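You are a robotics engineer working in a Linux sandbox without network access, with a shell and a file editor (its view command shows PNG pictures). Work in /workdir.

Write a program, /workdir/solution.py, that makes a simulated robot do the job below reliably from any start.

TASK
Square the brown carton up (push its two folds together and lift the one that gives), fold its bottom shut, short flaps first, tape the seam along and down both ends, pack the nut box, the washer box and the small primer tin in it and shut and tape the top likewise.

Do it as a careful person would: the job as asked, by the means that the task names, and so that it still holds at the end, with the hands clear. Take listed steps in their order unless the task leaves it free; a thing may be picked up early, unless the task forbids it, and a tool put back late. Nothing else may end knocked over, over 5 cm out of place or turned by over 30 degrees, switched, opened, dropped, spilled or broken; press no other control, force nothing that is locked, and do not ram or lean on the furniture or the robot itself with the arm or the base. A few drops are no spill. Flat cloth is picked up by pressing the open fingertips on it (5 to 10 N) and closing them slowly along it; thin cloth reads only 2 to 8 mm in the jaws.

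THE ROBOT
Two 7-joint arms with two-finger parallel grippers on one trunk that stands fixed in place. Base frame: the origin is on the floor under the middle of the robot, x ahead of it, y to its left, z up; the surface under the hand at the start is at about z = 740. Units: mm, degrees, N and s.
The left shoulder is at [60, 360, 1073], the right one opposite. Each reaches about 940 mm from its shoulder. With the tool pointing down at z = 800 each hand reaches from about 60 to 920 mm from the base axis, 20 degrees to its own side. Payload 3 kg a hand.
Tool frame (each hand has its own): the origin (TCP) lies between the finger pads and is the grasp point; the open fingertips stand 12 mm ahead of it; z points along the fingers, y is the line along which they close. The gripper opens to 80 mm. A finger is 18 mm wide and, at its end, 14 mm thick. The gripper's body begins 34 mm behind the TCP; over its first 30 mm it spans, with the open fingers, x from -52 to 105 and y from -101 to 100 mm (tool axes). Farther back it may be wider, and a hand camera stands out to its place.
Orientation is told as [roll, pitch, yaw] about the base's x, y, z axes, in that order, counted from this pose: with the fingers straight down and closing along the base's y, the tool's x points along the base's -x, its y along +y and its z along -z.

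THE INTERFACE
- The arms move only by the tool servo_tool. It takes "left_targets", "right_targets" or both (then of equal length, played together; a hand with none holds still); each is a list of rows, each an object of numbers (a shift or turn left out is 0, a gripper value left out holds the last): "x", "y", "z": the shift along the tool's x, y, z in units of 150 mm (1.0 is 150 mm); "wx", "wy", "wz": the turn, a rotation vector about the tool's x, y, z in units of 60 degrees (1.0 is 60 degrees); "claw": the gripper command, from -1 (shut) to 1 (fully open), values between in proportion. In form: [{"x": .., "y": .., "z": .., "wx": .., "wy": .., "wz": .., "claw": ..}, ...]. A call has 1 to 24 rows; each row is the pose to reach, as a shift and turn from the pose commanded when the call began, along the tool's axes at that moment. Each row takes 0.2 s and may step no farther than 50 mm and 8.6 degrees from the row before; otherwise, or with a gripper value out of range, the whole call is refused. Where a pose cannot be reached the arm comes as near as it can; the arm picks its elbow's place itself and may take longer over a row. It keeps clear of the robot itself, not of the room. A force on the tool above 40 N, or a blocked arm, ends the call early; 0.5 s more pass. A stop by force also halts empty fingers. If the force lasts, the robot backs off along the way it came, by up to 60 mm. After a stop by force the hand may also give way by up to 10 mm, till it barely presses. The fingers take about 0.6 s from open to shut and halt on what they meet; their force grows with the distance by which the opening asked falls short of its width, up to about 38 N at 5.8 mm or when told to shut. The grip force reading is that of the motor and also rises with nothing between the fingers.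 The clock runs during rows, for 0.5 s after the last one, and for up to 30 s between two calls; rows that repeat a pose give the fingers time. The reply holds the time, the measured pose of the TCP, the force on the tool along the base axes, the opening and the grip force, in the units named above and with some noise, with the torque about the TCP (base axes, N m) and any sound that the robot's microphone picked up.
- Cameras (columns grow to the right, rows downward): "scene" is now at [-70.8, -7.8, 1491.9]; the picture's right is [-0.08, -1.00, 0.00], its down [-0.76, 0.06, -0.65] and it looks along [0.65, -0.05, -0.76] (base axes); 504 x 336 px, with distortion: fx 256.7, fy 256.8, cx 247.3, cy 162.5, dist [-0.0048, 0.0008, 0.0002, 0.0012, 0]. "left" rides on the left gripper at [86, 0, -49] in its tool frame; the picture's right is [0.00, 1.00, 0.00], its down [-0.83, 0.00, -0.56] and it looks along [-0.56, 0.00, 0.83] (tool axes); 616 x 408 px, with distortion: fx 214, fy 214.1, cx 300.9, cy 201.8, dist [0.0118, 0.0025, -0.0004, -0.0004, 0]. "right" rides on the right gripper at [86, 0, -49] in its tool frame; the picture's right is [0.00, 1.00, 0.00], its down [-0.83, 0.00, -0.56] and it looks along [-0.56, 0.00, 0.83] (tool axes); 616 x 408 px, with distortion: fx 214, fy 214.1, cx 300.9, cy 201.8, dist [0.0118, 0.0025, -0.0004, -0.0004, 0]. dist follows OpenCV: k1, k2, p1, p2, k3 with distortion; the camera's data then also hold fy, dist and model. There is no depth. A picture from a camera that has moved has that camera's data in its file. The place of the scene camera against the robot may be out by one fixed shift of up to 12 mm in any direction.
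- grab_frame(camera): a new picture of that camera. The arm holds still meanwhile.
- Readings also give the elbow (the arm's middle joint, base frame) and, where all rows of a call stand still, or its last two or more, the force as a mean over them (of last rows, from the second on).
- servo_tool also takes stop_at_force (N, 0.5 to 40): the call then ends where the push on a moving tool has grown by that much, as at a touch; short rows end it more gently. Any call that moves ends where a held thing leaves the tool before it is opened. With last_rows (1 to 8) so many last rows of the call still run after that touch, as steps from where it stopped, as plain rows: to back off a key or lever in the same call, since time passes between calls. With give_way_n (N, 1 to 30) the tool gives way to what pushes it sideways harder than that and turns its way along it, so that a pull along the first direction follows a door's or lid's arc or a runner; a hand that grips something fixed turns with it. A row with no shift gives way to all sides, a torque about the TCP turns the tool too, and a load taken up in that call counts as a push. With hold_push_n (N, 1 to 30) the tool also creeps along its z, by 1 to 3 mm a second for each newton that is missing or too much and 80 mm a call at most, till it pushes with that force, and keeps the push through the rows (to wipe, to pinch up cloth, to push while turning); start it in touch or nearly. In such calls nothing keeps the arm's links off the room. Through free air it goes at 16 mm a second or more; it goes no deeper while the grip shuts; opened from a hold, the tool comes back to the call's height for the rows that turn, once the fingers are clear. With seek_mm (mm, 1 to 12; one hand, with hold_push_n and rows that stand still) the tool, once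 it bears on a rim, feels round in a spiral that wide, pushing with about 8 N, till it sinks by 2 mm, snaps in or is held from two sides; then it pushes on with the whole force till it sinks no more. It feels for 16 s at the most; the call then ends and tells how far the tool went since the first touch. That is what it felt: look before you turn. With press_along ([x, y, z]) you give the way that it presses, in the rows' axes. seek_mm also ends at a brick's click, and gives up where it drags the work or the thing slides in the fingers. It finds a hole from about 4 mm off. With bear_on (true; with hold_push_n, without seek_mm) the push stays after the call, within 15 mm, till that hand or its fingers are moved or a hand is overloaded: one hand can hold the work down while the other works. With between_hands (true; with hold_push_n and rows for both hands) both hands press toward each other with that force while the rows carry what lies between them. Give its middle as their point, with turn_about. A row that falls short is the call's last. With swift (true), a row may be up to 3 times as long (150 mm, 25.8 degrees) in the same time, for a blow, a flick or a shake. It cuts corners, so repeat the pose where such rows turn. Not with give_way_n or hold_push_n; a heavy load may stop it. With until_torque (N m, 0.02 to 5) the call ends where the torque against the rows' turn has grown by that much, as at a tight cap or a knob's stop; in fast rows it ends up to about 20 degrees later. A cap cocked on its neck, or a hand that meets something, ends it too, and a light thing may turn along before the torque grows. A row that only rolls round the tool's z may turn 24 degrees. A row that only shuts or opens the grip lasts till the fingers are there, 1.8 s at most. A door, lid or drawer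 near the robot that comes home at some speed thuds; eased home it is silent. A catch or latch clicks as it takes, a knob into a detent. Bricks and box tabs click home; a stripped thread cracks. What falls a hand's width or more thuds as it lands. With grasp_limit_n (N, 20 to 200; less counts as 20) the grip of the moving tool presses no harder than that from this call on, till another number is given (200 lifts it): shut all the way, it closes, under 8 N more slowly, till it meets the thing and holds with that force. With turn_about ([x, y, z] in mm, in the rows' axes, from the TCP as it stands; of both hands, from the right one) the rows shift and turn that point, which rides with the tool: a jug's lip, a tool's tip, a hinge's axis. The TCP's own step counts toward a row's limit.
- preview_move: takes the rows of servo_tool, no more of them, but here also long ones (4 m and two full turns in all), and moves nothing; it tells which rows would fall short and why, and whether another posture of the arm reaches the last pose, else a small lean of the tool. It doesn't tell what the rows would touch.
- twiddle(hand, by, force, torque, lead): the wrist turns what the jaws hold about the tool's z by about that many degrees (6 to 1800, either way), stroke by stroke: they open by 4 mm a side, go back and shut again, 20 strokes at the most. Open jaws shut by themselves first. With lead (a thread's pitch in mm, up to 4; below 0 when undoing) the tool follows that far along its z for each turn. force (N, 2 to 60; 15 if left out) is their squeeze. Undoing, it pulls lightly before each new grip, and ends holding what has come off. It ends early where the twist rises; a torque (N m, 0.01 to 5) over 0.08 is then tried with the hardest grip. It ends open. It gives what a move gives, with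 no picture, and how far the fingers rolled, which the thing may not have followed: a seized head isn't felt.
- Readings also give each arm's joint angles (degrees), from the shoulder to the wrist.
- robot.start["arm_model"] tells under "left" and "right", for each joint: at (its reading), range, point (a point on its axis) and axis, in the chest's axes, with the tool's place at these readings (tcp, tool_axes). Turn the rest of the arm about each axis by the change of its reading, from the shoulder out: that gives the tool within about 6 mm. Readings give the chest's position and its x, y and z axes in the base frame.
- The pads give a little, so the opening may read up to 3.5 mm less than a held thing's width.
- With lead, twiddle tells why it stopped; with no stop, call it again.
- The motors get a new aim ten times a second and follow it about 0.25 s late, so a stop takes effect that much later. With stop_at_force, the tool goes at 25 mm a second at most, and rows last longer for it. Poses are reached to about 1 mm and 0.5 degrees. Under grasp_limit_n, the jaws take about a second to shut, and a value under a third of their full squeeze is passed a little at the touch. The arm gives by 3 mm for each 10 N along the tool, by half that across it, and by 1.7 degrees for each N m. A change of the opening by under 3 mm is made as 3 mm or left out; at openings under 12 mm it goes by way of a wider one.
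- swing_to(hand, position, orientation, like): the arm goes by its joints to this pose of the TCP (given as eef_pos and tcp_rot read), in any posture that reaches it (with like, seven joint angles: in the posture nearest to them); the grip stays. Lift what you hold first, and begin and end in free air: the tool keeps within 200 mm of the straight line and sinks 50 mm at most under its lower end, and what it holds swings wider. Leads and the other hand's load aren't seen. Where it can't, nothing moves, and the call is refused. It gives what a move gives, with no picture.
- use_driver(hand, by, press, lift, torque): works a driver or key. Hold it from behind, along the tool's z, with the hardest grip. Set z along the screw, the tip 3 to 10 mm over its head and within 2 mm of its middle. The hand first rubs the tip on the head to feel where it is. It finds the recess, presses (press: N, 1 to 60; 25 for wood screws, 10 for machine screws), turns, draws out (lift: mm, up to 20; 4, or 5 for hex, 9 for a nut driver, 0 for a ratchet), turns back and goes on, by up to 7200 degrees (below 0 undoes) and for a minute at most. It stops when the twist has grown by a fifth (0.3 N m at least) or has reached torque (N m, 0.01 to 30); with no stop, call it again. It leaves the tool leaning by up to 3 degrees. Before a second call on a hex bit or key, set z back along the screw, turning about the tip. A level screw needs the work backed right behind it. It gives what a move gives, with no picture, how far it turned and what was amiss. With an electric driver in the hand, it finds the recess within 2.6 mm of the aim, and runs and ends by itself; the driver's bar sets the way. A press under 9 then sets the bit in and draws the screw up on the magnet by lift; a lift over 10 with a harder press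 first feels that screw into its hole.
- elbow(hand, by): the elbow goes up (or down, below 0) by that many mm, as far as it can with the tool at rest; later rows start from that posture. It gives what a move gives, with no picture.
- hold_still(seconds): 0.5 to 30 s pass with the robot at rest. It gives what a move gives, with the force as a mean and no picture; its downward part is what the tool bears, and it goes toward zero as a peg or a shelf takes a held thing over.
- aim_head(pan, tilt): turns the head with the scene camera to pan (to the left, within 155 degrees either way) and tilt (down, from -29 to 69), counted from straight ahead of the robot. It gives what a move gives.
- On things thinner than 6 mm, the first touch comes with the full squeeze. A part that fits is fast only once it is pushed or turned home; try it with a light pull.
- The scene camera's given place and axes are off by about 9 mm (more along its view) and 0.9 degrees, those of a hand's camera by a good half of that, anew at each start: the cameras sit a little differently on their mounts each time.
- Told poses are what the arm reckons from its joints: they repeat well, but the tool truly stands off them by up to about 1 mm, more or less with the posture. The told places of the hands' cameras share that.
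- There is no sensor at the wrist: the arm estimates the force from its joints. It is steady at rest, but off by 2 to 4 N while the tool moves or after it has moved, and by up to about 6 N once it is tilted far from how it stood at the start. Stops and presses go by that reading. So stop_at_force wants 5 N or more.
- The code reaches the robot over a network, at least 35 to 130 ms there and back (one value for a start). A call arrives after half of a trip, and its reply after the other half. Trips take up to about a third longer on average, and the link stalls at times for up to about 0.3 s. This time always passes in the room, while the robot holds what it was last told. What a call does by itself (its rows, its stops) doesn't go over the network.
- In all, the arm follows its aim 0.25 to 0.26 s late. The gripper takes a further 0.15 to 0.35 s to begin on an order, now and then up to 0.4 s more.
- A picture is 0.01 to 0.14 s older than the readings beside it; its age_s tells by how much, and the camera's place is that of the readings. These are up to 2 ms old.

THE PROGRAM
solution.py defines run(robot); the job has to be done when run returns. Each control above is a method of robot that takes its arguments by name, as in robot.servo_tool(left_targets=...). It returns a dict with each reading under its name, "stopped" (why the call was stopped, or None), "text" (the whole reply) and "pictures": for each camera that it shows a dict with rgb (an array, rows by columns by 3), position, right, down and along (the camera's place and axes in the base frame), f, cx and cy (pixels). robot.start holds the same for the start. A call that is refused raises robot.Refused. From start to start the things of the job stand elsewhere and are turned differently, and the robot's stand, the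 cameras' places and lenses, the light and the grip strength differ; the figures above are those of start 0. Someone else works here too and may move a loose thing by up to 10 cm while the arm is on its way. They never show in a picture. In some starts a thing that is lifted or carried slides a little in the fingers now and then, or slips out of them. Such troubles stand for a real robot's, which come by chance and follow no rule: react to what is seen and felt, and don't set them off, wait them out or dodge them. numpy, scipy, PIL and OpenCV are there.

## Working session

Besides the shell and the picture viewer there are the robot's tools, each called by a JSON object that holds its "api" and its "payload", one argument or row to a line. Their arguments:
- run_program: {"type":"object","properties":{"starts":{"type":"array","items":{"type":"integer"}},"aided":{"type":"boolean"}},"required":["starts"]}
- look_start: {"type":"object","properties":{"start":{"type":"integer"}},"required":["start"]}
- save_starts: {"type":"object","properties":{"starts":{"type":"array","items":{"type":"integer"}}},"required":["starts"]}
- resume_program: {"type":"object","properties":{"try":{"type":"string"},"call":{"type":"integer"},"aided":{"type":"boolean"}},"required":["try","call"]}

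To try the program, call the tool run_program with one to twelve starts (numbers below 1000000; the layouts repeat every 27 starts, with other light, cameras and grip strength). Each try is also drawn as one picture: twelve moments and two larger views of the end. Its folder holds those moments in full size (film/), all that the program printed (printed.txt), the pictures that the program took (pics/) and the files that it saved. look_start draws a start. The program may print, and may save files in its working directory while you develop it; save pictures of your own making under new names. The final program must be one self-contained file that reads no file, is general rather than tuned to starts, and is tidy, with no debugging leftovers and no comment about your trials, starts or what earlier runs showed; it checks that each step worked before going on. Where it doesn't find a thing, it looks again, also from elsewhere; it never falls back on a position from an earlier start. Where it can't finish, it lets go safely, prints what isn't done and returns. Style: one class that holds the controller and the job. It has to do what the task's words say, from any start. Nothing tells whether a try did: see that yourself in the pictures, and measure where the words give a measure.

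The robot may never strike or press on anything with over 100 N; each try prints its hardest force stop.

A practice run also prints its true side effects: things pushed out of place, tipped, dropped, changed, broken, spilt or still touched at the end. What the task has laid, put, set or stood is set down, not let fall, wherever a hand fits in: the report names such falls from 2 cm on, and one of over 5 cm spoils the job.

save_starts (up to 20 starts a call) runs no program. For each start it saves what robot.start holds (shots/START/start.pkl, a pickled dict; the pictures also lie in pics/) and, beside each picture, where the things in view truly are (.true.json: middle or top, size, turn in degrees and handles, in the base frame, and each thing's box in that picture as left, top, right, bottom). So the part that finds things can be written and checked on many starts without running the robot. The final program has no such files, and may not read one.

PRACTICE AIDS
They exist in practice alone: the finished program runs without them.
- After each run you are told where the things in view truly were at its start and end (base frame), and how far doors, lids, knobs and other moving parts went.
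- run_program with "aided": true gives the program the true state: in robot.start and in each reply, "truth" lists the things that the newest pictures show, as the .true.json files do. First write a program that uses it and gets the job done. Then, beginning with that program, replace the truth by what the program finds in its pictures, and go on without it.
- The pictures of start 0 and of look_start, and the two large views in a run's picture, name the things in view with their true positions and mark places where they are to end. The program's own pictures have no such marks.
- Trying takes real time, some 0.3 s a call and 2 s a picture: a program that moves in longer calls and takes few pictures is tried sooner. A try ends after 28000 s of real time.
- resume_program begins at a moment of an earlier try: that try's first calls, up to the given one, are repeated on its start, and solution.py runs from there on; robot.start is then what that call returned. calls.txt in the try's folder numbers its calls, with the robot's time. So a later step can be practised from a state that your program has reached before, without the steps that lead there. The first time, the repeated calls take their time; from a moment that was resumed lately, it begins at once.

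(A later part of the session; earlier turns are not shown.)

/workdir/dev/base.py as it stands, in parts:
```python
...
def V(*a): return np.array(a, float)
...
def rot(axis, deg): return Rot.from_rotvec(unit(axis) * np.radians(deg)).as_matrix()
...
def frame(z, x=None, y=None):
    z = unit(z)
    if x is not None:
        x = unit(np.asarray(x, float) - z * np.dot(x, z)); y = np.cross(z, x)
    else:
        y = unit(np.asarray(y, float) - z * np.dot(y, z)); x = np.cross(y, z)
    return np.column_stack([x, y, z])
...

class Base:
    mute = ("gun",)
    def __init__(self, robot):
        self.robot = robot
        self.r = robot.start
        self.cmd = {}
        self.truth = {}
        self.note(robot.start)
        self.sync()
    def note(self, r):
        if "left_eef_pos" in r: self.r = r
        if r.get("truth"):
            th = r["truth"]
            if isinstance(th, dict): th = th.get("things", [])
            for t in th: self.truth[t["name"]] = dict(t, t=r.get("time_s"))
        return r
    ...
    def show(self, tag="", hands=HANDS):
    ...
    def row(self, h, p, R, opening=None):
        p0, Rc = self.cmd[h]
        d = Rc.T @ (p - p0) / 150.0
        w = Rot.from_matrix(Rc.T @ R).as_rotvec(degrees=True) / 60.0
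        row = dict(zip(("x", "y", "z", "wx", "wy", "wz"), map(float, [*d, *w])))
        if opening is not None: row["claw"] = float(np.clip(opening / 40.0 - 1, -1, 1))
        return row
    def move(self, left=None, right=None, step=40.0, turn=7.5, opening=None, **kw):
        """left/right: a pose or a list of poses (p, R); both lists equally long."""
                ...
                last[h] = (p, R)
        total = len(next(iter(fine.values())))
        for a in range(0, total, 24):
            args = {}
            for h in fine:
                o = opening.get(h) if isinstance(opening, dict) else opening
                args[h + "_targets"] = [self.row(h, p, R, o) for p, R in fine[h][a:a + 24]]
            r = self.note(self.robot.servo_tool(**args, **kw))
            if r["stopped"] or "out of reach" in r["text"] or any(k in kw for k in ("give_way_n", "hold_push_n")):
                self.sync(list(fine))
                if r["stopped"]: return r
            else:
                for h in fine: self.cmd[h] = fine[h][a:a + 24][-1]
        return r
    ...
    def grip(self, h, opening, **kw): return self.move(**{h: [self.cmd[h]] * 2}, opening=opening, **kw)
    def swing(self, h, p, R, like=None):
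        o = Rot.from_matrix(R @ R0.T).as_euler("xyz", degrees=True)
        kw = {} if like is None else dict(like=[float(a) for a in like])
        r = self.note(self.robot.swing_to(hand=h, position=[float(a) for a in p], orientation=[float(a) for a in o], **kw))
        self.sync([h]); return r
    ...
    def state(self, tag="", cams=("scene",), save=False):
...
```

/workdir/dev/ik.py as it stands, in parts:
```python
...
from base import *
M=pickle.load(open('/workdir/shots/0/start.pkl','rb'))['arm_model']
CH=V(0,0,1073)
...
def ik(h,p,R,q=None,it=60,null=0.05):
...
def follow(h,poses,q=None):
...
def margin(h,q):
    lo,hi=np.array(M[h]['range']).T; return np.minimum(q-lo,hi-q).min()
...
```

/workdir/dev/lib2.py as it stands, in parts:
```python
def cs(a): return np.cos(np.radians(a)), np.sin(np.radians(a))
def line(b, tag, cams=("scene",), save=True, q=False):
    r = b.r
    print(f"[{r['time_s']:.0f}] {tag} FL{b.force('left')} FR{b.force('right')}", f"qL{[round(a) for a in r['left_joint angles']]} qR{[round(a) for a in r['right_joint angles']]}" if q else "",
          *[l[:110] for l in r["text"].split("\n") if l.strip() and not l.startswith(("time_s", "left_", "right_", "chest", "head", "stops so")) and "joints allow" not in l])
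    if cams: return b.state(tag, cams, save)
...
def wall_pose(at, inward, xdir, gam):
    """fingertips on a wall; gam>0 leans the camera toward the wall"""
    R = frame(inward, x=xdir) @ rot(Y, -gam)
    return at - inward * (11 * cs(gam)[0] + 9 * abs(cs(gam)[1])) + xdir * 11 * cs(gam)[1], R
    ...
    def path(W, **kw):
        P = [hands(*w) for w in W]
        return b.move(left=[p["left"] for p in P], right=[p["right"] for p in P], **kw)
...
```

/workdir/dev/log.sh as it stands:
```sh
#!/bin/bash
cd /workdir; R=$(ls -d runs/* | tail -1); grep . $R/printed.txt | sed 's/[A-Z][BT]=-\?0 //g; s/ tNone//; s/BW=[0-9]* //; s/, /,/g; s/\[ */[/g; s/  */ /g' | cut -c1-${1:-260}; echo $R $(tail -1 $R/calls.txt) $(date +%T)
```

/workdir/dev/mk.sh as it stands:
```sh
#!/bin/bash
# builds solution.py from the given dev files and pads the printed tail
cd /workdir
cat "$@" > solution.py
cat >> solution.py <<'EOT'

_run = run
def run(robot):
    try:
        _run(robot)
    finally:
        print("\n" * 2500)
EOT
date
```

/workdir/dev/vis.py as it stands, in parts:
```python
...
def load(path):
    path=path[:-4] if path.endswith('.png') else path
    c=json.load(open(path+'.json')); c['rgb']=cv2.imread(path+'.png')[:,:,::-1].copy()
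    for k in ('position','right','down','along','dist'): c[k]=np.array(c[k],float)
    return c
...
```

```bash
cd /workdir; cat > dev/e10.py <<'EOF'
def run(robot):
    b = Base(robot); b.mute = ("gun", "inside")
    m = V(559.5, -170, 876.5); u = rot(Z, -65) @ X; d = rot(Z, 90) @ u
    R = frame(-Z, x=-d)
    W = wall_pose(m - 123 * u + 35 * Z, u, Z, 15)
    b.move(left=[(W[0] - 60 * u + 100 * Z, W[1]), (W[0] - 40 * u, W[1]), (W[0] - 10 * u, W[1]), W], right=(m + 170 * u + 26 * d + 200 * Z, R), opening=dict(left=80, right=0))
    def P(a, up=0):
        c, s = cs(a); h = m + 120 * u + 47 * Z + 26 * d
        r = 70 if a <= 90 else 42
        p = h + r * (c * Z - s * u) + 3.3 * (c * u + s * Z) + (14 if a <= 90 else -14) * u + (12.4 + up) * Z
        return p, R
    b.move(right=[(P(0)[0] + 30 * u, R), (P(0)[0] + 5 * u, R)]); line(b, "pre", ("left", "right", "scene"))
    a0 = 0
    for a in (10, 25, 45, 70, 90, 110, 125):
        b.move(right=[P(x) for x in np.linspace(a0, a, 6)], stop_at_force=15); line(b, f"f{a}", ("right", "scene")); a0 = a
        if a in (25, 45) or a >= 90:
            a0 = a * 0.3
            b.move(right=[P(x) for x in np.linspace(a, a0, 8)]); line(b, f"r{a}", ("right",)); 
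            if a >= 90: b.note(robot.hold_still(seconds=5)); b.state("w", ("right",))
    robot.hold_still(seconds=20); b.state("w", ("right",))
EOF
dev/mk.sh dev/base.py dev/lib2.py dev/e10.py
```

```text
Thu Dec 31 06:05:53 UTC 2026
```

{"api": "resume_program", "payload": {
  "try": "017_start6",
  "call": 28,
  "aided": true
}}

```text
start 6: the program ran to its end; ended at 118 s after 44 calls; force stops 0; side effects: none; picture: runs/019_start6/film.png
truly, at the start (base frame, mm): brown carton middle [597.0, -196.0, 742.0], turned -75.0 degrees; nut box middle [475.0, 95.0, 759.0], turned -86.0 degrees; brown carton inside top [554.0, -207.0, 828.0], turned -75.0 degrees; washer box middle [745.0, 122.0, 756.0], turned 1.0 degrees; small primer tin middle [546.0, 265.0, 760.0], turned 28.0 degrees; brown carton back bottom flap middle [550.0, -384.0, 752.0], turned to 0.0 degrees (shut 90.0, open 0.0); brown carton back wall middle [641.0, -360.0, 752.0], turned to 178.0 degrees (shut 90.0, open 0.0); brown carton front bottom flap middle [507.0, -220.0, 742.0], turned to 0.0 degrees (shut 90.0, open 0.0); brown carton back top flap middle [732.0, -336.0, 752.0], turned to 0.0 degrees (shut 90.0, open 0.0); brown carton left bottom flap middle [501.0, -185.0, 749.0], turned to 0.0 degrees (shut 90.0, open 0.0); brown carton left wall middle [588.0, -162.0, 749.0], turned to 2.0 degrees (shut 90.0, open 0.0); red tape gun middle [599.0, -646.0, 769.0], turned 1.0 degrees; brown carton front top flap middle [688.0, -171.0, 742.0], turned to 0.0 degrees (shut 90.0, open 0.0); brown carton left top flap middle [675.0, -139.0, 749.0], turned to 0.0 degrees (shut 90.0, open 0.0)
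truly, at the end (base frame, mm): brown carton middle [480.0, -210.0, 876.0], turned -63.0 degrees; nut box middle [475.0, 95.0, 759.0], turned -86.0 degrees; brown carton inside top [557.0, -170.0, 921.0], turned -63.0 degrees; brown carton left wall middle [503.0, -65.0, 876.0], turned to 87.7 degrees (shut 90.0, open 0.0); brown carton right bottom flap middle [598.0, -248.0, 945.0], turned to 59.5 degrees (shut 90.0, open 0.0); brown carton left bottom flap middle [503.0, -65.0, 966.0], turned to 0.0 degrees (shut 90.0, open 0.0); brown carton back bottom flap middle [637.0, -136.0, 970.0], turned to 0.0 degrees (shut 90.0, open 0.0); brown carton right wall middle [614.0, -282.0, 876.0], turned to 87.7 degrees (shut 90.0, open 0.0); brown carton left top flap middle [503.0, -65.0, 787.0], turned to 0.0 degrees (shut 90.0, open 0.0); brown carton front bottom flap middle [480.0, -210.0, 970.0], turned to -0.3 degrees (shut 90.0, open 0.0); brown carton back wall middle [637.0, -136.0, 876.0], turned to 92.3 degrees (shut 90.0, open 0.0); brown carton back top flap middle [637.0, -137.0, 783.0], turned to 0.5 degrees (shut 90.0, open 0.0); brown carton front top flap middle [480.0, -210.0, 783.0], turned to 0.7 degrees (shut 90.0, open 0.0); carton leaflet middle [875.0, -157.0, 873.0], turned -73.0 degrees
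truly, parts that move: brown carton back bottom flap turns from 90 (shut) to 0 (open) degrees: 0 at the start, 0 to 0 on the way, 0 at the end; brown carton back wall turns from 90 (shut) to 0 (open) degrees: 178 at the start, 90.7 to 178 on the way, 92.3 at the end; brown carton front bottom flap turns from 90 (shut) to 0 (open) degrees: 0 at the start, -0.3 to 0.1 on the way, -0.3 at the end; brown carton back top flap turns from 90 (shut) to 0 (open) degrees: 0 at the start, 0 to 0.6 on the way, 0.5 at the end; brown carton left bottom flap turns from 90 (shut) to 0 (open) degrees: 0 at the start, 0 to 0 on the way, 0 at the end; brown carton left wall turns from 90 (shut) to 0 (open) degrees: 2 at the start, 2 to 89.3 on the way, 87.7 at the end; brown carton front top flap turns from 90 (shut) to 0 (open) degrees: 0 at the start, 0 to 0.7 on the way, 0.7 at the end; brown carton left top flap turns from 90 (shut) to 0 (open) degrees: 0 at the start, 0 to 0 on the way, 0 at the end
```

```bash
cd /workdir; sed -i 's|s/BW=\[0-9\]\* //;|s/BW=[0-9]* //; s/\\(LW=[0-9]* \\)RW=[0-9]* /\\1/;|' dev/log.sh; dev/log.sh 160
```

```text
[47] pre FL[1.2 2. -1.3] FR[-1.2 1.3 -1.2] 
 TRUE pre: LW=89 | carton:[482,-209,876] y-64.0 t90
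[49] f10 FL[-0.5 4.2 -1.6] FR[0.7 -1.8 -0.3] 
 TRUE f10: RB=10 LW=89 | carton:[482,-208,877] y-64.0 t90
[51] f25 FL[-1.1 4.9 -1.3] FR[2.8 -4. 1. ] 
 TRUE f25: RB=24 LW=89 | carton:[482,-208,877] y-64.0 t90
[53] r25 FL[1.9 1.5 -1.1] FR[-0.7 1.9 -0.7] 
 TRUE r25: RB=9 LW=89 | carton:[482,-209,876] y-64.0 t90
[56] f45 FL[0. 4.1 -1.3] FR[2.7 -2.4 1.6] 
 TRUE f45: RB=43 LW=89 | carton:[481,-208,877] y-64.0 t90
[58] r45 FL[0.4 0.2 -0.7] FR[0.3 2.8 -0.4] 
 TRUE r45: RB=19 LW=89 | carton:[482,-209,876] y-64.0 t90
[62] f70 FL[-0.9 2.8 -1.1] FR[2.1 -2.5 3.2] 
 TRUE f70: RB=67 LW=89 | carton:[482,-208,876] y-64.0 t90
[64] f90 FL[-1.5 2.9 -1. ] FR[2.1 -1.1 3.6] 
 TRUE f90: RB=87 LW=89 | carton:[482,-208,876] y-64.0 t90
[66] r90 FL[0.4 0.1 -0.8] FR[-0.7 0.7 -1.4] 
 TRUE r90: RB=44 LW=89 | carton:[482,-209,876] y-64.0 t90
 TRUE w: RB=44 LW=89 | carton:[482,-209,876] y-64.0 t90
[76] f110 FL[-0.3 0.3 -0.3] FR[0.4 0.5 5.1] 
 TRUE f110: RB=102 BT=1 LW=89 | carton:[482,-208,876] y-64.0 t90
[79] r110 FL[0.9 -0.1 -1.3] FR[-1.4 1.6 -0.1] 
 TRUE r110: RB=52 LW=89 | carton:[482,-209,876] y-64.0 t90
 TRUE w: RB=52 LW=89 | carton:[482,-209,876] y-64.0 t90
[89] f125 FL[1.2 -0.3 -1.5] FR[-0.7 2.3 5.3] 
 TRUE f125: RB=116 BT=1 FT=1 LW=88 | carton:[480,-210,876] y-63.0 t90
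[91] r125 FL[0.9 -0.3 -1.2] FR[-0.6 2.1 -0.4] 
 TRUE r125: RB=60 FT=1 LW=88 | carton:[480,-210,876] y-63.0 t90
 TRUE w: RB=60 FT=1 LW=88 | carton:[480,-210,876] y-63.0 t90
 TRUE w: RB=60 FT=1 LW=88 | carton:[480,-210,876] y-63.0 t90
runs/019_start6 72 117.6 s grab_frame 06:07:15
```

```bash
cd /workdir; cat > dev/aik.py <<'EOF'
"""Closed-form Panda IK sampled over the last joint; readings convention of this robot."""
import numpy as np, sys
sys.path.insert(0,'/workdir/dev')
from ik import *
LO,HI=np.array(M['left']['range']).T
def solutions(h,p,R,n=14,rng=np.random.default_rng(0)):
    out=[]
    for k in range(n):
        q0=rng.uniform(LO,HI)*0.8; q0[0]=rng.uniform(-60,60); q0[1]=rng.uniform(-30,60); q0[2]=rng.uniform(-60,60)
        q,e,a=ik(h,p,R,q0,it=50,null=0.15)
        if e+a<0.5 and all(np.abs(q-o).max()>25 for o in out): out.append(q)
    return out
def brief(h,o):
    return ' '.join(f'{margin(h,q):.0f}q{np.minimum(q-LO,HI-q).argmin()+1}{"!" if e+a>1 else ""}' for q,e,a in o)
EOF
cat > dev/k2.py <<'EOF'
from aik import *
for c in (V(560,-170,845),V(560,-330,845),V(660,-200,845),V(600,-200,930)):
  for yaw in (180,150,125,100):
    T=rot(Z,yaw)@X; z=np.cross(T,Z); P=[]
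    for s,dz,phi in ((-135,-50,130),(-135,12,110),(0,12,80),(135,12,40),(135,-50,10),(135,-50,60)):
        hd=np.cos(np.radians(phi))*T+np.sin(np.radians(phi))*Z; R=frame(z,x=hd)
        P.append((c+s*T+dz*Z+R@V(179,32,0),R))
    best=[]
    for q in solutions('right',*P[2],n=8):
        o=follow('right',P[1::-1],q)[::-1]+follow('right',P[2:],q)
        best.append((min(margin('right',q)-(e+a) for q,e,a in o),brief('right',o),q.round()))
    for b in sorted(best,key=lambda b:-b[0])[:1]: print(c,yaw,*b[1:])
EOF
cd dev; time python3 k2.py
```

```text
[ 560. -170.  845.] 180 19q7 44q7 44q4 0q4 6q4 11q4 [ -7.  12.   5. 130.  88.  90.  27.]
[ 560. -170.  845.] 150 38q2 50q2 30q4 4q4 8q4 9q4 [-83.  37.  92. 144. 109.  41.   5.]
[ 560. -170.  845.] 125 35q5 34q5 7q5 0q5! 0q5! 0q5! [ 14.  -6.   1. 152. 157.  58.   3.]
[ 560. -170.  845.] 100 0q5! 0q5! 4q5 47q2 28q2 40q5 [ -51.  -28.   79.  150. -160.   48.    5.]
[ 560. -330.  845.] 180 8q7! 40q7 51q4 12q4 14q4 21q4 [-31.  17.  10. 123.  71. 101.  28.]
[ 560. -330.  845.] 150 27q7 43q2 30q4 0q4! 1q4 2q4 [ 76. -43. -90. 144.  78.  46.  24.]
[ 560. -330.  845.] 125 49q7 52q5 19q4 0q5! 0q5! 5q4 [-16.  -8.   5. 155. 130.  68.  15.]
[ 660. -200.  845.] 180 7q7! 21q2! 64q4 18q4 19q4 29q4 [-19.  27.  16. 110.  82.  88.  35.]
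[ 660. -200.  845.] 150 26q7 49q7 46q4 12q4 16q4 20q4 [-17.  14.  19. 128. 113.  68.  23.]
[ 660. -200.  845.] 125 41q5 38q5 16q5 0q5! 0q5! 0q5 [  7.   7.   2. 136. 148.  57.   9.]
[ 600. -200.  930.] 180 1q7! 31q7 52q4 6q4 3q4 16q4 [ 13.  10. -20. 122.  88.  97.  39.]
[ 600. -200.  930.] 150 30q7 46q7 35q4 4q4 1q4 8q4 [  4.  -5.  -2. 139. 113.  68.  32.]
[ 600. -200.  930.] 125 44q5 42q5 17q5 0q5! 0q5! 0q5! [-11. -13.  22. 144. 147.  49.  18.]
real	0m4.296s
user	0m4.322s
sys	0m0.055s
```

```bash
cd /workdir; cat >> dev/lib2.py <<'EOF'
def tip_on(at, normal, R, opening=0.0):
    k = np.clip(-(normal @ R) / 0.12, -1, 1)
    return at - R @ V(9 * k[0], (opening / 2 + 14) * k[1], 12.4), R
def true_carton(b, cams=("scene", "left", "right")):
    for cam in cams:
        t = {t["name"]: t for t in b.robot.grab_frame(camera=cam)["truth"]}
        if "brown carton inside" in t:
            I = t["brown carton inside"]; return V(*I["top"]), I["yaw"]
def flap_point(m, out, half, height, a, r):
    c, s = cs(a); N = c * out + s * Z
    return m + half * out + height * Z + r * (c * Z - s * out) + 3.3 * N, N
def turn_carton(b, m0, yaw0, m1, yaw1):
    def P(k, up=0):
        u = rot(Z, yaw0 + (yaw1 - yaw0) * k) @ X; d = np.cross(Z, u)
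        return m0 + (m1 - m0) * k - 86.6 * d + (123 + up) * Z, frame(-Z, x=-u)
    u = rot(Z, yaw1) @ X; d = np.cross(Z, u)
    b.move(right=[P(0, 80), P(0, 30), P(0)], left=(m1 + 250 * d - 100 * u + 220 * Z, frame(-Z, x=d)), opening=60)
    b.grip("right", 0); b.move(right=[P(k) for k in np.linspace(0, 1, 12)]); b.grip("right", 50); b.move(right=P(1, 70)); line(b, "yawed", ("left",), q=True)
def fold_short(b, m, u, over=120):
    d = np.cross(Z, u)
    def P(sg, a, back=0, up=0):
        R = rot(d, sg * np.interp(a, [0, 20, 50, 90, 120], [0, 10, 28, 36, 30])) @ frame(-Z, x=d)
        at, N = flap_point(m - 26 * d, sg * u, 120, 47, a, np.interp(a, [45, 90, 120], [72, 62, 34]))
        p, R = tip_on(at, N, R)
        return p + back * sg * u + up * Z, R
    def path(W, **kw): return b.move(left=[P(-1, *w) for w in W], right=[P(1, *w) for w in W], **kw)
    path([(0, 30, 70), (0, 30, 0), (0, 8, 0)], opening=0); line(b, "s_pre", ("scene",), q=True)
    for a0, a1 in ((0, 50), (50, 90), (90, over)):
        path([(a,) for a in np.linspace(a0, a1, 9)]); line(b, f"s{a1}", ("scene", "right"), q=True)
    path([(100,), (85,), (70, 0, 10), (60, 0, 40), (60, 20, 110)]); line(b, "s_free", ("scene", "right"))
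def fold_long(b, m, u):
    d = np.cross(Z, u)
    def F(sg, a, back=0, up=0):
        R = rot(u, -sg * (35 if sg > 0 else 48)) @ frame(-Z, x=d)
        at, N = flap_point(m, sg * d, 85, 50.5, a, np.interp(a, [30, 90], [72, 58]))
        p, R = tip_on(at, N, R)
        return p + back * sg * d + up * Z, R
    b.move(left=[F(1, 0, 50, 90), F(1, 0, 30)], opening=60)
    R = rot(u, 20) @ frame(-Z, x=d)
    def H(h): return tip_on(m - 14 * d + (50.3 + h) * Z, Z, R)
    b.move(right=[H(120), H(55)], opening=80); line(b, "h_pre", ("right",))
    b.move(right=H(-5), step=8); line(b, "h", ("right", "scene"), q=True)
    for a0, a1 in ((0, 30), (30, 70)):
        b.move(left=[F(1, a) for a in np.linspace(a0, a1, 8)]); line(b, f"l{a1}", ("scene", "right"), q=True)
    b.move(right=[H(20), H(130), F(-1, 0, 50, 90), F(-1, 0, 30), F(-1, 0, 8)], opening=60)
    b.move(left=[F(1, a) for a in np.linspace(70, 93, 5)]); line(b, "l90", ("scene", "right"), q=True)
    for a0, a1 in ((0, 30), (30, 93)):
        b.move(right=[F(-1, a) for a in np.linspace(a0, a1, 10)]); line(b, f"r{a1}", ("scene", "right"), q=True)
    W = [(75, 0, 3), (60, 0, 6), (45, 10, 10), (45, 60, 80)]
    b.move(left=[F(1, *w) for w in W], right=[F(-1, *w) for w in W]); line(b, "l_free", ("scene", "right", "left"))
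EOF
cat > dev/p3.py <<'EOF'
def run(robot):
    b = Base(robot); b.mute = ("gun", "carton ")
    b.mute = ("gun",)
    m = V(570, -225, 876.5); u = rot(Z, -12) @ X
    turn_carton(b, V(559.5, -170, 876.5), -65, m, -12)
    fold_short(b, m, u)
    fold_long(b, m, u)
EOF
dev/mk.sh dev/base.py dev/lib2.py dev/p3.py
```

```text
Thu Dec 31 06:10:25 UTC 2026
```

{"api": "resume_program", "payload": {
  "try": "017_start6",
  "call": 28,
  "aided": true
}}

```text
start 6: the program ran to its end; ended at 76 s after 46 calls; force stops 4, the hardest at 60 N; side effects: parcel right bottom is still touched; parcel front bottom is still touched; picture: runs/020_start6/film.png
truly, at the start (base frame, mm): brown carton middle [597.0, -196.0, 742.0], turned -75.0 degrees; nut box middle [475.0, 95.0, 759.0], turned -86.0 degrees; brown carton inside top [554.0, -207.0, 828.0], turned -75.0 degrees; washer box middle [745.0, 122.0, 756.0], turned 1.0 degrees; small primer tin middle [546.0, 265.0, 760.0], turned 28.0 degrees; brown carton back bottom flap middle [550.0, -384.0, 752.0], turned to 0.0 degrees (shut 90.0, open 0.0); brown carton back wall middle [641.0, -360.0, 752.0], turned to 178.0 degrees (shut 90.0, open 0.0); brown carton front bottom flap middle [507.0, -220.0, 742.0], turned to 0.0 degrees (shut 90.0, open 0.0); brown carton back top flap middle [732.0, -336.0, 752.0], turned to 0.0 degrees (shut 90.0, open 0.0); brown carton left bottom flap middle [501.0, -185.0, 749.0], turned to 0.0 degrees (shut 90.0, open 0.0); brown carton left wall middle [588.0, -162.0, 749.0], turned to 2.0 degrees (shut 90.0, open 0.0); red tape gun middle [599.0, -646.0, 769.0], turned 1.0 degrees; brown carton front top flap middle [688.0, -171.0, 742.0], turned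 to 0.0 degrees (shut 90.0, open 0.0); brown carton left top flap middle [675.0, -139.0, 749.0], turned to 0.0 degrees (shut 90.0, open 0.0)
truly, at the end (base frame, mm): brown carton middle [466.0, -212.0, 880.0], turned -62.0 degrees; nut box middle [475.0, 95.0, 759.0], turned -86.0 degrees; brown carton inside top [542.0, -173.0, 926.0], turned -62.0 degrees; washer box middle [745.0, 122.0, 756.0], turned 1.0 degrees; small primer tin middle [546.0, 265.0, 760.0], turned 28.0 degrees; brown carton right bottom flap middle [607.0, -303.0, 967.0], turned to -0.2 degrees (shut 90.0, open 0.0); brown carton front bottom flap middle [465.0, -216.0, 974.0], turned to -1.2 degrees (shut 90.0, open 0.0); brown carton back bottom flap middle [634.0, -175.0, 976.0], turned to -0.0 degrees (shut 90.0, open 0.0); brown carton right wall middle [607.0, -299.0, 877.0], turned to 75.0 degrees (shut 90.0, open 0.0); brown carton left bottom flap middle [493.0, -88.0, 975.0], turned to 0.0 degrees (shut 90.0, open 0.0); brown carton back wall middle [634.0, -171.0, 882.0], turned to 105.0 degrees (shut 90.0, open 0.0); brown carton left wall middle [493.0, -84.0, 885.0], turned to 75.0 degrees (shut 90.0, open 0.0); brown carton right top flap middle [607.0, -295.0, 787.0], turned to 0.2 degrees (shut 90.0, open 0.0); brown carton front top flap middle [469.0, -206.0, 787.0], turned to 4.9 degrees (shut 90.0, open 0.0); brown carton back top flap middle [634.0, -168.0, 788.0], turned to 1.2 degrees (shut 90.0, open 0.0); brown carton left top flap middle [493.0, -80.0, 795.0], turned to -0.8 degrees (shut 90.0, open 0.0)
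truly, parts that move: brown carton back bottom flap turns from 90 (shut) to 0 (open) degrees: 0 at the start, 0 to 0 on the way, -0 at the end; brown carton back wall turns from 90 (shut) to 0 (open) degrees: 178 at the start, 91.2 to 178 on the way, 105 at the end; brown carton front bottom flap turns from 90 (shut) to 0 (open) degrees: 0 at the start, -1.2 to 0.2 on the way, -1.2 at the end; brown carton back top flap turns from 90 (shut) to 0 (open) degrees: 0 at the start, 0 to 1.3 on the way, 1.2 at the end; brown carton left bottom flap turns from 90 (shut) to 0 (open) degrees: 0 at the start, 0 to 0 on the way, 0 at the end; brown carton left wall turns from 90 (shut) to 0 (open) degrees: 2 at the start, 2 to 88.8 on the way, 75 at the end; brown carton front top flap turns from 90 (shut) to 0 (open) degrees: 0 at the start, 0 to 10.9 on the way, 4.9 at the end; brown carton left top flap turns from 90 (shut) to 0 (open) degrees: 0 at the start, -0.8 to 0 on the way, -0.8 at the end
```

```bash
cd /workdir; dev/log.sh 230
```

```text
[54] yawed FL[1.4 -0.7 0.4] FR[-0.3 1.7 -0.4] qL[163,-10,-115,110,144,-33,102] qR[7,-8,-2,128,0,61,18]
 TRUE yawed: FB=-1 BT=1 LW=85 | carton:[480,-190,876] y-64.0 t90 inside:[558,-152,921] y-64.0
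[56] s_pre FL[2.1 1.4 1.6] FR[-1.3 1.7 0.4] qL[164,-10,-115,110,143,-33,104] qR[7,-6,-1,126,0,60,25] left hand out of reach,approached as far as the arm can: row 1 (row 1: joint 1,6 at its end (1 is at the sho
 TRUE s_pre: FB=-1 BT=1 LW=85 | carton:[480,-190,876] y-64.0 t90 inside:[558,-152,921] y-64.0
[56] s50 FL[2.3 1.4 1.6] FR[-2.3 1.5 0.4] qL[164,-10,-115,110,144,-33,103] qR[7,-4,-1,124,0,60,32] left hand out of reach,approached as far as the arm can: row 1 (row 1: joint 1,6 at its end (1 is at the sho
 TRUE s50: FB=-1 BT=1 LW=85 | carton:[480,-190,876] y-64.0 t90 inside:[558,-152,921] y-64.0
[57] s90 FL[1. -0.1 2.6] FR[-0.9 1.3 0.6] qL[165,-11,-114,111,140,-32,109] qR[7,-1,0,121,-1,63,40] left hand out of reach,approached as far as the arm can: row 1 (row 1: joint 1,6 at its end (1 is at the sho
 TRUE s90: FB=-1 BT=1 LW=85 | carton:[480,-190,876] y-64.0 t90 inside:[558,-152,921] y-64.0
[58] s120 FL[0.7 0.1 0.1] FR[-0.2 1.7 0. ] qL[164,-13,-112,112,134,-33,116] qR[7,2,0,119,-1,65,46] left hand out of reach,approached as far as the arm can: row 1 (row 1: joint 1,6,7 at its end (1 is at the 
 TRUE s120: FB=-1 BT=1 LW=85 | carton:[480,-190,876] y-64.0 t90 inside:[558,-152,921] y-64.0
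[59] s_free FL[-1.6 1.8 1.6] FR[0.1 1. -0.1] left hand out of reach,approached as far as the arm can: row 1 (row 1: joint 1,6,7 at its end (1 is at the 
 TRUE s_free: FB=-1 BT=1 LW=85 | carton:[480,-190,876] y-64.0 t90 inside:[558,-152,921] y-64.0
[64] h_pre FL[1.3 0.8 1.1] FR[-0.5 2.1 0.1] 
 TRUE h_pre: FB=-1 BT=1 LW=84 | carton:[479,-190,876] y-64.0 t90 inside:[557,-153,921] y-64.0
[65] h FL[1. 1.3 1. ] FR[0.5 1.6 -0.3] qL[164,-14,-112,112,133,-33,118] qR[8,0,2,132,26,46,94] stopped in row 5 (right hand): the force on the tool passed its limit at 47 N (the readings are from after the
 TRUE h: RB=-2 BT=1 FT=1 LW=83 | carton:[478,-192,876] y-64.0 t90 inside:[556,-154,921] y-64.0
[66] l30 FL[0.6 0.3 0.4] FR[0.2 1.6 -0.7] qL[164,-14,-111,112,134,-33,117] qR[8,0,2,132,26,45,94] left hand out of reach,approached as far as the arm can: row 1 (row 1: joint 1,6,7 at its end (1 is at the 
 TRUE l30: RB=-2 BT=1 FT=1 LW=83 | carton:[478,-192,876] y-64.0 t90 inside:[556,-154,921] y-64.0
[67] l70 FL[1.6 1.8 -0.4] FR[0. 1.6 -0.6] qL[164,-14,-112,112,134,-33,118] qR[8,0,2,132,26,45,94] left hand out of reach,approached as far as the arm can: row 1 (row 1: joint 1,6,7 at its end (1 is at the 
 TRUE l70: RB=-2 BT=1 FT=1 LW=83 | carton:[478,-192,876] y-64.0 t90 inside:[556,-154,921] y-64.0
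[69] l90 FL[0.6 -0.3 -0.5] FR[-0.8 1.3 0.2] qL[164,-15,-111,111,134,-33,118] qR[8,1,2,134,28,43,92] left hand out of reach,approached as far as the arm can: row 1 (row 1: joint 1,6,7 at its end (1 is at the 
 TRUE l90: RB=-1 BT=1 FT=2 LW=82 | carton:[476,-193,876] y-64.0 t90 inside:[554,-154,921] y-64.0
[72] r30 FL[1. 0.6 0. ] FR[1. -4.9 23.3] qL[164,-15,-111,111,134,-33,118] qR[2,-2,-6,137,59,55,58]
 TRUE r30: RB=-1 BT=1 FT=11 LW=76 | carton:[460,-233,893] y-61.0 t84 inside:[536,-203,945] y-61.0
[74] r93 FL[2.6 1.9 -2. ] FR[-0.4 4.1 10.9] qL[164,-15,-111,111,134,-33,118] qR[4,-2,-4,136,57,52,63] stopped in row 6 (right hand): the force on the tool passed its limit at 55 N (the readings are from after the
 TRUE r93: FB=-1 BT=1 FT=2 LT=-1 LW=76 | carton:[467,-212,881] y-62.0 t88 inside:[543,-173,929] y-62.0
[76] l_free FL[1. -0.7 -0.8] FR[0. 4.1 17.7] left hand out of reach,approached as far as the arm can: row 1 (row 1: joint 1,6,7 at its end (1 is at the 
 TRUE l_free: FB=-1 BT=1 FT=5 LT=-1 LW=75 | carton:[466,-212,880] y-62.0 t89 inside:[542,-173,926] y-62.0
runs/020_start6 74 75.7 s grab_frame 06:11:12
```

```bash
cd /workdir; python3 - <<'EOF'
s=open('dev/base.py').read()
s=s.replace('''            if r["stopped"] or "out of reach" in r["text"] or any''','''            if self.strict and ("out of reach" in r["text"] or (r["stopped"] and "stop_at_force" not in kw)):
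                self.show("FAULT"); self.state("fault", ("scene", "left", "right"), True); raise Fault()
            if r["stopped"] or "out of reach" in r["text"] or any''')
s=s.replace("class Base:\n","class Fault(Exception): pass\nclass Base:\n    strict = True\n")
s+='''    def fk(self, h, q):
        m = ARM[h]; R = np.eye(3); t = V(0, 0, 1073); pts = []; ax = []
        for a, p, th in zip(np.array(m["axis"]), np.array(m["point"]), np.radians(q - np.array(m["at"]))):
            pts.append(R @ p + t); ax.append(R @ a)
            Ri = cv2.Rodrigues(a * th)[0]
            t = R @ (p - Ri @ p) + t; R = R @ Ri
        return R @ V(*m["tcp"]) + t, R @ np.array(m["tool_axes"]).T, np.array(pts), np.array(ax)
    def ik(self, h, p, R):
        lo, hi = np.array(ARM[h]["range"]).T; mid, half = (lo + hi) / 2, (hi - lo) / 2
        w = p - 210 * R[:, 2] - ARM[h]["point"][0]; best = None
        for q5 in (0, 110, -110):
            q = V(-np.degrees(np.arctan2(w[1], w[0])), 20, 0, 110, q5, 70, -45)
            T = self.fk(h, q)[1]
            x = Rot.align_vectors(T[:, 2], R[:, 2])[0].apply(R[:, 0])
            q[6] = np.clip(q[6] - np.degrees(np.arctan2(x @ T[:, 1], x @ T[:, 0])), lo[6], hi[6])
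            for k in range(60):
                P, T, pts, ax = self.fk(h, q)
                e = np.r_[(p - P) / 300, cv2.Rodrigues(R @ T.T)[0].ravel()]
                J = np.vstack([np.cross(ax, P - pts).T / 300, ax.T])
                Ji = J.T @ np.linalg.inv(J @ J.T + 1e-3 * np.eye(6))
                s = (q - mid) / half
                g = -0.25 * (s ** 5 + V(0, 0, 0.25, 0, 0, 0, 0) * s) * (k < 50)
                d = Ji @ e + g - Ji @ J @ g
                q = np.clip(q + np.degrees(d) * min(1, 0.25 / (np.abs(d).max() + 1e-9)), lo, hi)
            cost = 100 * np.linalg.norm(e) + np.sum(s ** 6) + 0.75 * s[2] ** 2
            if best is None or cost < best[0]: best = cost, q
        return best[1]
    def reach(self, h, pose):
        q = self.ik(h, *pose); r = self.swing(h, *pose, like=q)
        if r["stopped"] or np.abs(q - r[h + "_joint angles"]).max() > 10: print("swing", h, q, r[h + "_joint angles"], r["stopped"])
        if r["stopped"] and self.strict: self.state("fault", ("scene", "left", "right"), True); raise Fault()
        return r
'''
import pickle
M=pickle.load(open('shots/0/start.pkl','rb'))['arm_model']
s=s.replace("class Fault","ARM = "+repr({h:M[h] for h in ('left','right')})+"\nclass Fault")
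open('dev/base.py','w').write(s)
s=open('dev/mk.sh').read()
s=s.replace("    finally:","    except Fault:\n        pass\n    except Exception:\n        import traceback; print(traceback.format_exc()[-900:])\n    finally:")
open('dev/mk.sh','w').write(s)
s=open('dev/lib2.py').read()
s=s.replace("    b.move(right=[P(0, 80), P(0, 30), P(0)], left=(m1 + 250 * d - 100 * u + 220 * Z, frame(-Z, x=d)), opening=60)\n",
"    b.reach('left', (m1 + 200 * d - 120 * u + 220 * Z, frame(-Z, x=d))); b.reach('right', P(0, 90))\n    b.move(right=[P(0, 80), P(0, 30), P(0)], opening=60)\n")
open('dev/lib2.py','w').write(s)
EOF
dev/mk.sh dev/base.py dev/lib2.py dev/p3.py; cd dev; python3 -c "
from base import *
b=Base.__new__(Base)
t=time.time();print(b.ik('left',V(500,0,1090),frame(-Z,x=Y)),b.ik('right',V(500,-200,1090),frame(Y,x=Z)),b.ik('right',V(500,-200,890),frame(-Z,x=X)),time.time()-t)"
```

```text
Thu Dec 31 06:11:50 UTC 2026
[ 39.1   2.8   0.2 112.3  -0.   65.  -50.7] [ 49.5  -3.8 -55.9 141.1  83.2  91.8  41.1] [   8.4    4.9   11.3  143.6   -1.8   31.6 -158.7] 0.1233069896697998
```

{"api": "resume_program", "payload": {
  "try": "017_start6",
  "call": 28,
  "aided": true
}}

```text
start 6: the program ran to its end; ended at 61 s after 14 calls; force stops 0; side effects: none; picture: runs/021_start6/film.png
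truly, at the start (base frame, mm): brown carton middle [597.0, -196.0, 742.0], turned -75.0 degrees; nut box middle [475.0, 95.0, 759.0], turned -86.0 degrees; brown carton inside top [554.0, -207.0, 828.0], turned -75.0 degrees; washer box middle [745.0, 122.0, 756.0], turned 1.0 degrees; small primer tin middle [546.0, 265.0, 760.0], turned 28.0 degrees; brown carton back bottom flap middle [550.0, -384.0, 752.0], turned to 0.0 degrees (shut 90.0, open 0.0); brown carton back wall middle [641.0, -360.0, 752.0], turned to 178.0 degrees (shut 90.0, open 0.0); brown carton front bottom flap middle [507.0, -220.0, 742.0], turned to 0.0 degrees (shut 90.0, open 0.0); brown carton back top flap middle [732.0, -336.0, 752.0], turned to 0.0 degrees (shut 90.0, open 0.0); brown carton left bottom flap middle [501.0, -185.0, 749.0], turned to 0.0 degrees (shut 90.0, open 0.0); brown carton left wall middle [588.0, -162.0, 749.0], turned to 2.0 degrees (shut 90.0, open 0.0); red tape gun middle [599.0, -646.0, 769.0], turned 1.0 degrees; brown carton front top flap middle [688.0, -171.0, 742.0], turned to 0.0 degrees (shut 90.0, open 0.0); brown carton left top flap middle [675.0, -139.0, 749.0], turned to 0.0 degrees (shut 90.0, open 0.0)
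truly, at the end (base frame, mm): brown carton middle [540.0, -306.0, 876.0], turned -12.0 degrees; nut box middle [475.0, 95.0, 759.0], turned -86.0 degrees; brown carton inside top [559.0, -221.0, 921.0], turned -12.0 degrees; washer box middle [745.0, 122.0, 756.0], turned 1.0 degrees; small primer tin middle [546.0, 265.0, 760.0], turned 28.0 degrees; brown carton right bottom flap middle [693.0, -252.0, 966.0], turned to 0.7 degrees (shut 90.0, open 0.0); brown carton left bottom flap middle [455.0, -199.0, 966.0], turned to 0.0 degrees (shut 90.0, open 0.0); brown carton right wall middle [693.0, -252.0, 876.0], turned to 79.1 degrees (shut 90.0, open 0.0); brown carton left wall middle [455.0, -199.0, 876.0], turned to 79.1 degrees (shut 90.0, open 0.0); brown carton front bottom flap middle [540.0, -306.0, 970.0], turned to 0.0 degrees (shut 90.0, open 0.0); brown carton back bottom flap middle [608.0, -146.0, 970.0], turned to 0.0 degrees (shut 90.0, open 0.0); brown carton back wall middle [608.0, -146.0, 876.0], turned to 100.9 degrees (shut 90.0, open 0.0); brown carton right top flap middle [693.0, -252.0, 787.0], turned to 0.0 degrees (shut 90.0, open 0.0); brown carton left top flap middle [455.0, -199.0, 787.0], turned to 0.0 degrees (shut 90.0, open 0.0); brown carton front top flap middle [540.0, -306.0, 783.0], turned to 0.0 degrees (shut 90.0, open 0.0); brown carton back top flap middle [608.0, -146.0, 783.0], turned to 0.6 degrees (shut 90.0, open 0.0)
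truly, parts that move: brown carton back bottom flap turns from 90 (shut) to 0 (open) degrees: 0 at the start, 0 to 0 on the way, 0 at the end; brown carton back wall turns from 90 (shut) to 0 (open) degrees: 178 at the start, 91.2 to 178 on the way, 100.9 at the end; brown carton front bottom flap turns from 90 (shut) to 0 (open) degrees: 0 at the start, -0.2 to 0.4 on the way, 0 at the end; brown carton back top flap turns from 90 (shut) to 0 (open) degrees: 0 at the start, 0 to 0.6 on the way, 0.6 at the end; brown carton left bottom flap turns from 90 (shut) to 0 (open) degrees: 0 at the start, 0 to 0 on the way, 0 at the end; brown carton left wall turns from 90 (shut) to 0 (open) degrees: 2 at the start, 2 to 88.8 on the way, 79.1 at the end; brown carton front top flap turns from 90 (shut) to 0 (open) degrees: 0 at the start, 0 to 0.2 on the way, 0 at the end; brown carton left top flap turns from 90 (shut) to 0 (open) degrees: 0 at the start, 0 to 0 on the way, 0 at the end
```

```bash
cd /workdir; dev/log.sh 230
```

```text
swing left [39.8 2.2 0.2 111.9 -0. 65.8 -62. ] [27.8,2.3,12.3,111.9,-0.6,66.0,-61.7] None
[56] yawed FL[-0.4 1.7 0.3] FR[0.6 1.2 -1.1] qL[28,2,12,112,0,66,-62] qR[-30,-11,35,129,7,60,13]
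 TRUE yawed: BT=1 LW=79 | carton:[552,-309,876] y-12.0 t90
[60] s_pre FL[-2.5 1.2 0.2] FR[0. 0.6 0.3] qL[42,28,19,90,-10,64,-38] qR[-21,25,33,99,-14,61,118]
 TRUE s_pre: LW=79 | carton:[547,-307,876] y-12.0 t90 inside:[565,-223,921] y-12.0
[60.8] FAULT
 l p[424.8 -220.6 1008.2] e[2.3 -0.4 0.3] r[-0.1 0. -101.9] F[-2.1 0.1 1.4] T[-0.1,-0.15,0.15] o0.0 g16.9 q[42,29,19,90,-10,64,-38]
 r p[698.9 -278.6 1006.1] e[-7.8 2. -1.8] r[-0.4 0.3 -102. ] F[0.5 0. -0.1] T[0.01,-0.05,-0.06] o0.0 g21.2 q[-22,23,33,101,-14,60,118]
 left hand out of reach,approached as far as the arm can: row 1 (row 1: the arm would meet the other arm; short by 6.0 mm and 0.0 degrees) | stops so far: 2,the hardest at 59 N
 TRUE fault: RB=1 BT=1 LW=79 | carton:[540,-306,876] y-12.0 t90 inside:[559,-221,921] y-12.0
runs/021_start6 42 61.0 s grab_frame 06:12:22
```

```bash
cd /workdir; python3 - <<'EOF'
s=open('dev/base.py').read()
s=s.replace('q = V(-np.degrees(np.arctan2(w[1], w[0])), 20','sign = ARM[h]["axis"][0][2]\n            q = V(sign * np.degrees(np.arctan2(w[1], w[0])), 20')
s=s.replace('q[6] - np.degrees(np.arctan2(x @','q[6] + sign * np.degrees(np.arctan2(x @')
s=s.replace('.max() > 10: print("swing"','.max() > 30: print("swing"')
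open('dev/base.py','w').write(s)
EOF
cat > dev/e11.py <<'EOF'
def run(robot):
    b = Base(robot); b.strict = False
    c = V(520, -120, 1080)
    first = True
    for tl, yl in ((0, 78), (35, 78), (0, 168), (35, 168)):
        x = rot(Z, yl) @ X; RL = rot(np.cross(Z, x), tl) @ frame(-Z, x=x)
        b.reach("right", (V(560, -480, 1100), frame(-Z, x=-Y))); b.reach("left", (c, RL))
        u = rot(Z, -12) @ X; d = np.cross(Z, u)
        for name, R, dirs in (("vert_u", frame(-Z, x=-d), (u, -d)), ("tilt35_u", rot(u, 35) @ frame(-Z, x=-d), (-d,)), ("tilt70_u", rot(u, 70) @ frame(-Z, x=-d), (-d,)), ("vert_d", frame(-Z, x=u), (u, -d)), ("vert_d2", frame(-Z, x=-u), (u,)), ("tilt45_d", rot(d, 45) @ frame(-Z, x=u), (u,)), ("gun", frame(d, x=Z), (u,))):
            for D in dirs:
                off = 179 * Z if name == "gun" else 0 * Z
                ds = np.linspace(300, 12, 24)
                rows = [b.row("right", c + off + s * D, R) for s in ds]
                t = robot.preview_move(right_targets=rows)["text"]
                if first: print(t[:900]); first = False
                import re
                bad = re.findall(r"row (\d+)[^;]*?other arm", t)
                print(tl, yl, name, "along", "u" if D is u else "-d", "first bad", round(ds[int(bad[0]) - 1]) if bad else None, "" if bad else t[:100])
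EOF
dev/mk.sh dev/base.py dev/lib2.py dev/e11.py
```

```text
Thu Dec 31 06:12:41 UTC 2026
```

{"api": "run_program", "payload": {
  "starts": [6],
  "aided": true
}}

```text
start 6: the program ran to its end; ended at 18 s after 44 calls; force stops 0; side effects: none; picture: runs/022_start6/film.png
truly, at the start (base frame, mm): brown carton middle [597.0, -196.0, 742.0], turned -75.0 degrees; nut box middle [475.0, 95.0, 759.0], turned -86.0 degrees; brown carton inside top [554.0, -207.0, 828.0], turned -75.0 degrees; washer box middle [745.0, 122.0, 756.0], turned 1.0 degrees; small primer tin middle [546.0, 265.0, 760.0], turned 28.0 degrees; brown carton back bottom flap middle [550.0, -384.0, 752.0], turned to 0.0 degrees (shut 90.0, open 0.0); brown carton back wall middle [641.0, -360.0, 752.0], turned to 178.0 degrees (shut 90.0, open 0.0); brown carton front bottom flap middle [507.0, -220.0, 742.0], turned to 0.0 degrees (shut 90.0, open 0.0); brown carton back top flap middle [732.0, -336.0, 752.0], turned to 0.0 degrees (shut 90.0, open 0.0); brown carton left bottom flap middle [501.0, -185.0, 749.0], turned to 0.0 degrees (shut 90.0, open 0.0); brown carton left wall middle [588.0, -162.0, 749.0], turned to 2.0 degrees (shut 90.0, open 0.0); red tape gun middle [599.0, -646.0, 769.0], turned 1.0 degrees; brown carton front top flap middle [688.0, -171.0, 742.0], turned to 0.0 degrees (shut 90.0, open 0.0); brown carton left top flap middle [675.0, -139.0, 749.0], turned to 0.0 degrees (shut 90.0, open 0.0)
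truly, at the end (base frame, mm): brown carton middle [597.0, -196.0, 742.0], turned -75.0 degrees; nut box middle [475.0, 95.0, 759.0], turned -86.0 degrees; brown carton inside top [554.0, -207.0, 828.0], turned -75.0 degrees; washer box middle [745.0, 122.0, 756.0], turned 1.0 degrees; small primer tin middle [546.0, 265.0, 760.0], turned 28.0 degrees; brown carton left bottom flap middle [501.0, -185.0, 749.0], turned to 0.0 degrees (shut 90.0, open 0.0); brown carton left wall middle [588.0, -162.0, 749.0], turned to 2.0 degrees (shut 90.0, open 0.0); brown carton front bottom flap middle [507.0, -220.0, 742.0], turned to 0.0 degrees (shut 90.0, open 0.0); brown carton right bottom flap middle [563.0, -417.0, 745.0], turned to -0.0 degrees (shut 90.0, open 0.0); brown carton back bottom flap middle [550.0, -384.0, 752.0], turned to 0.0 degrees (shut 90.0, open 0.0); brown carton left top flap middle [675.0, -139.0, 749.0], turned to 0.0 degrees (shut 90.0, open 0.0); red tape gun middle [599.0, -646.0, 769.0], turned 1.0 degrees; brown carton back wall middle [641.0, -360.0, 752.0], turned to 178.0 degrees (shut 90.0, open 0.0); brown carton front top flap middle [688.0, -171.0, 742.0], turned to 0.0 degrees (shut 90.0, open 0.0); brown carton back top flap middle [732.0, -336.0, 752.0], turned to 0.0 degrees (shut 90.0, open 0.0); carton leaflet middle [875.0, -157.0, 873.0], turned -73.0 degrees
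truly, parts that move: brown carton back bottom flap turns from 90 (shut) to 0 (open) degrees: 0 at the start, 0 to 0 on the way, 0 at the end; brown carton back wall turns from 90 (shut) to 0 (open) degrees: 178 at the start, 178 to 178 on the way, 178 at the end; brown carton front bottom flap turns from 90 (shut) to 0 (open) degrees: 0 at the start, 0 to 0 on the way, 0 at the end; brown carton back top flap turns from 90 (shut) to 0 (open) degrees: 0 at the start, 0 to 0 on the way, 0 at the end; brown carton left bottom flap turns from 90 (shut) to 0 (open) degrees: 0 at the start, 0 to 0 on the way, 0 at the end; brown carton left wall turns from 90 (shut) to 0 (open) degrees: 2 at the start, 2 to 2 on the way, 2 at the end; brown carton front top flap turns from 90 (shut) to 0 (open) degrees: 0 at the start, 0 to 0 on the way, 0 at the end; brown carton left top flap turns from 90 (shut) to 0 (open) degrees: 0 at the start, 0 to 0 on the way, 0 at the end
```

```bash
cd /workdir; dev/log.sh 700
```

```text
right hand would fall short: row 8,10,11,12,13,14,15,16,17,18,19,20,21,22,23,24 (row 8: the arm would meet the other arm; short by 12.0 mm and 0.0 degrees; no clear posture reaches the last pose from here)
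0 78 vert_u along u first bad 212 
0 78 vert_u along -d first bad 87 
0 78 tilt35_u along -d first bad None every row is in reach
0 78 tilt70_u along -d first bad None every row is in reach
0 78 vert_d along u first bad 212 
0 78 vert_d along -d first bad 87 
0 78 vert_d2 along u first bad 225 
0 78 tilt45_d along u first bad None right hand would fall short: row 1,2,3,4,5,6,7,8,9,10,11,12,13,21 (row 1: the arm is st
0 78 gun along u first bad None right hand would fall short: row 1,2,3,4,5,6,7,8,9,10,11,12,13,14,15,16,17,18,19,
35 78 vert_u along u first bad 100 
35 78 vert_u along -d first bad None every row is in reach
35 78 tilt35_u along -d first bad None every row is in reach
35 78 tilt70_u along -d first bad None every row is in reach
35 78 vert_d along u first bad 75 
35 78 vert_d along -d first bad None every row is in reach
35 78 vert_d2 along u first bad 100 
35 78 tilt45_d along u first bad None right hand would fall short: row 1,2,3,4,5,6,7,8,9,10,11,12,13 (row 1: the arm is stretc
35 78 gun along u first bad None right hand would fall short: row 1,2,3,4,5,6,7,8,9,10,11,12,13,14,15,16,17,18,19,
0 168 vert_u along u first bad 225 
0 168 vert_u along -d first bad 87 
0 168 tilt35_u along -d first bad None every row is in reach
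0 168 tilt70_u along -d first bad None every row is in reach
0 168 vert_d along u first bad 212 
0 168 vert_d along -d first bad 87 
0 168 vert_d2 along u first bad 225 
0 168 tilt45_d along u first bad None right hand would fall short: row 1,2,3,4,5,6,7,8,9,10,11,12,13,20 (row 1: the arm is st
0 168 gun along u first bad None right hand would fall short: row 1,2,3,4,5,6,7,8,9,10,11,12,13,14,15,16,17,18,19,
35 168 vert_u along u first bad 87 
35 168 vert_u along -d first bad 62 
35 168 tilt35_u along -d first bad None every row is in reach
35 168 tilt70_u along -d first bad None every row is in reach
35 168 vert_d along u first bad 75 
35 168 vert_d along -d first bad 25 
35 168 vert_d2 along u first bad 87 
35 168 tilt45_d along u first bad None right hand would fall short: row 1,2,3,4,5,6,7,8,9,10,11,12,13 (row 1: the arm is stretc
35 168 gun along u first bad None right hand would fall short: row 1,2,3,4,5,6,7,8,9,10,11,12,13,14,15,16,17,18,19,
runs/022_start6 44 17.5 s preview_move 06:13:15
```

```bash
cd /workdir; python3 - <<'EOF'
s=open('dev/lib2.py').read()
s=s.replace("[0, 10, 28, 36, 30])) @ frame(-Z, x=d)","[0, 10, 28, 36, 30])) @ frame(-Z, x=-d)").replace("flap_point(m - 26 * d, sg","flap_point(m + 26 * d, sg")
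s=s.replace("    path([(0, 30, 70), (0, 30, 0)","    b.reach('left', P(-1, 0, 50, 90)); b.reach('right', P(1, 0, 50, 90))\n    path([(0, 30, 70), (0, 30, 0)")
s=s.replace("b.reach('left', (m1 + 200 * d - 120 * u + 220 * Z, frame(-Z, x=d)))","b.reach('left', (m1 + 200 * d + 220 * Z, rot(u, -25) @ frame(-Z, x=d)))")
s=s.replace("    b.move(right=[H(120), H(55)], opening=80)","    b.reach('right', H(140)); b.move(right=[H(120), H(55)], opening=80)")
open('dev/lib2.py','w').write(s)
EOF
cat > dev/p3.py <<'EOF'
def run(robot):
    b = Base(robot)
    m0 = V(559.5, -170, 876.5)
    m = V(560, -225, 876.5); u = rot(Z, -5) @ X
    fold_short(b, m0, rot(Z, -65) @ X)
    turn_carton(b, m0, -65, m, -5)
    fold_long(b, m, u)
EOF
dev/mk.sh dev/base.py dev/lib2.py dev/p3.py
```

```text
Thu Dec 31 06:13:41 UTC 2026
```

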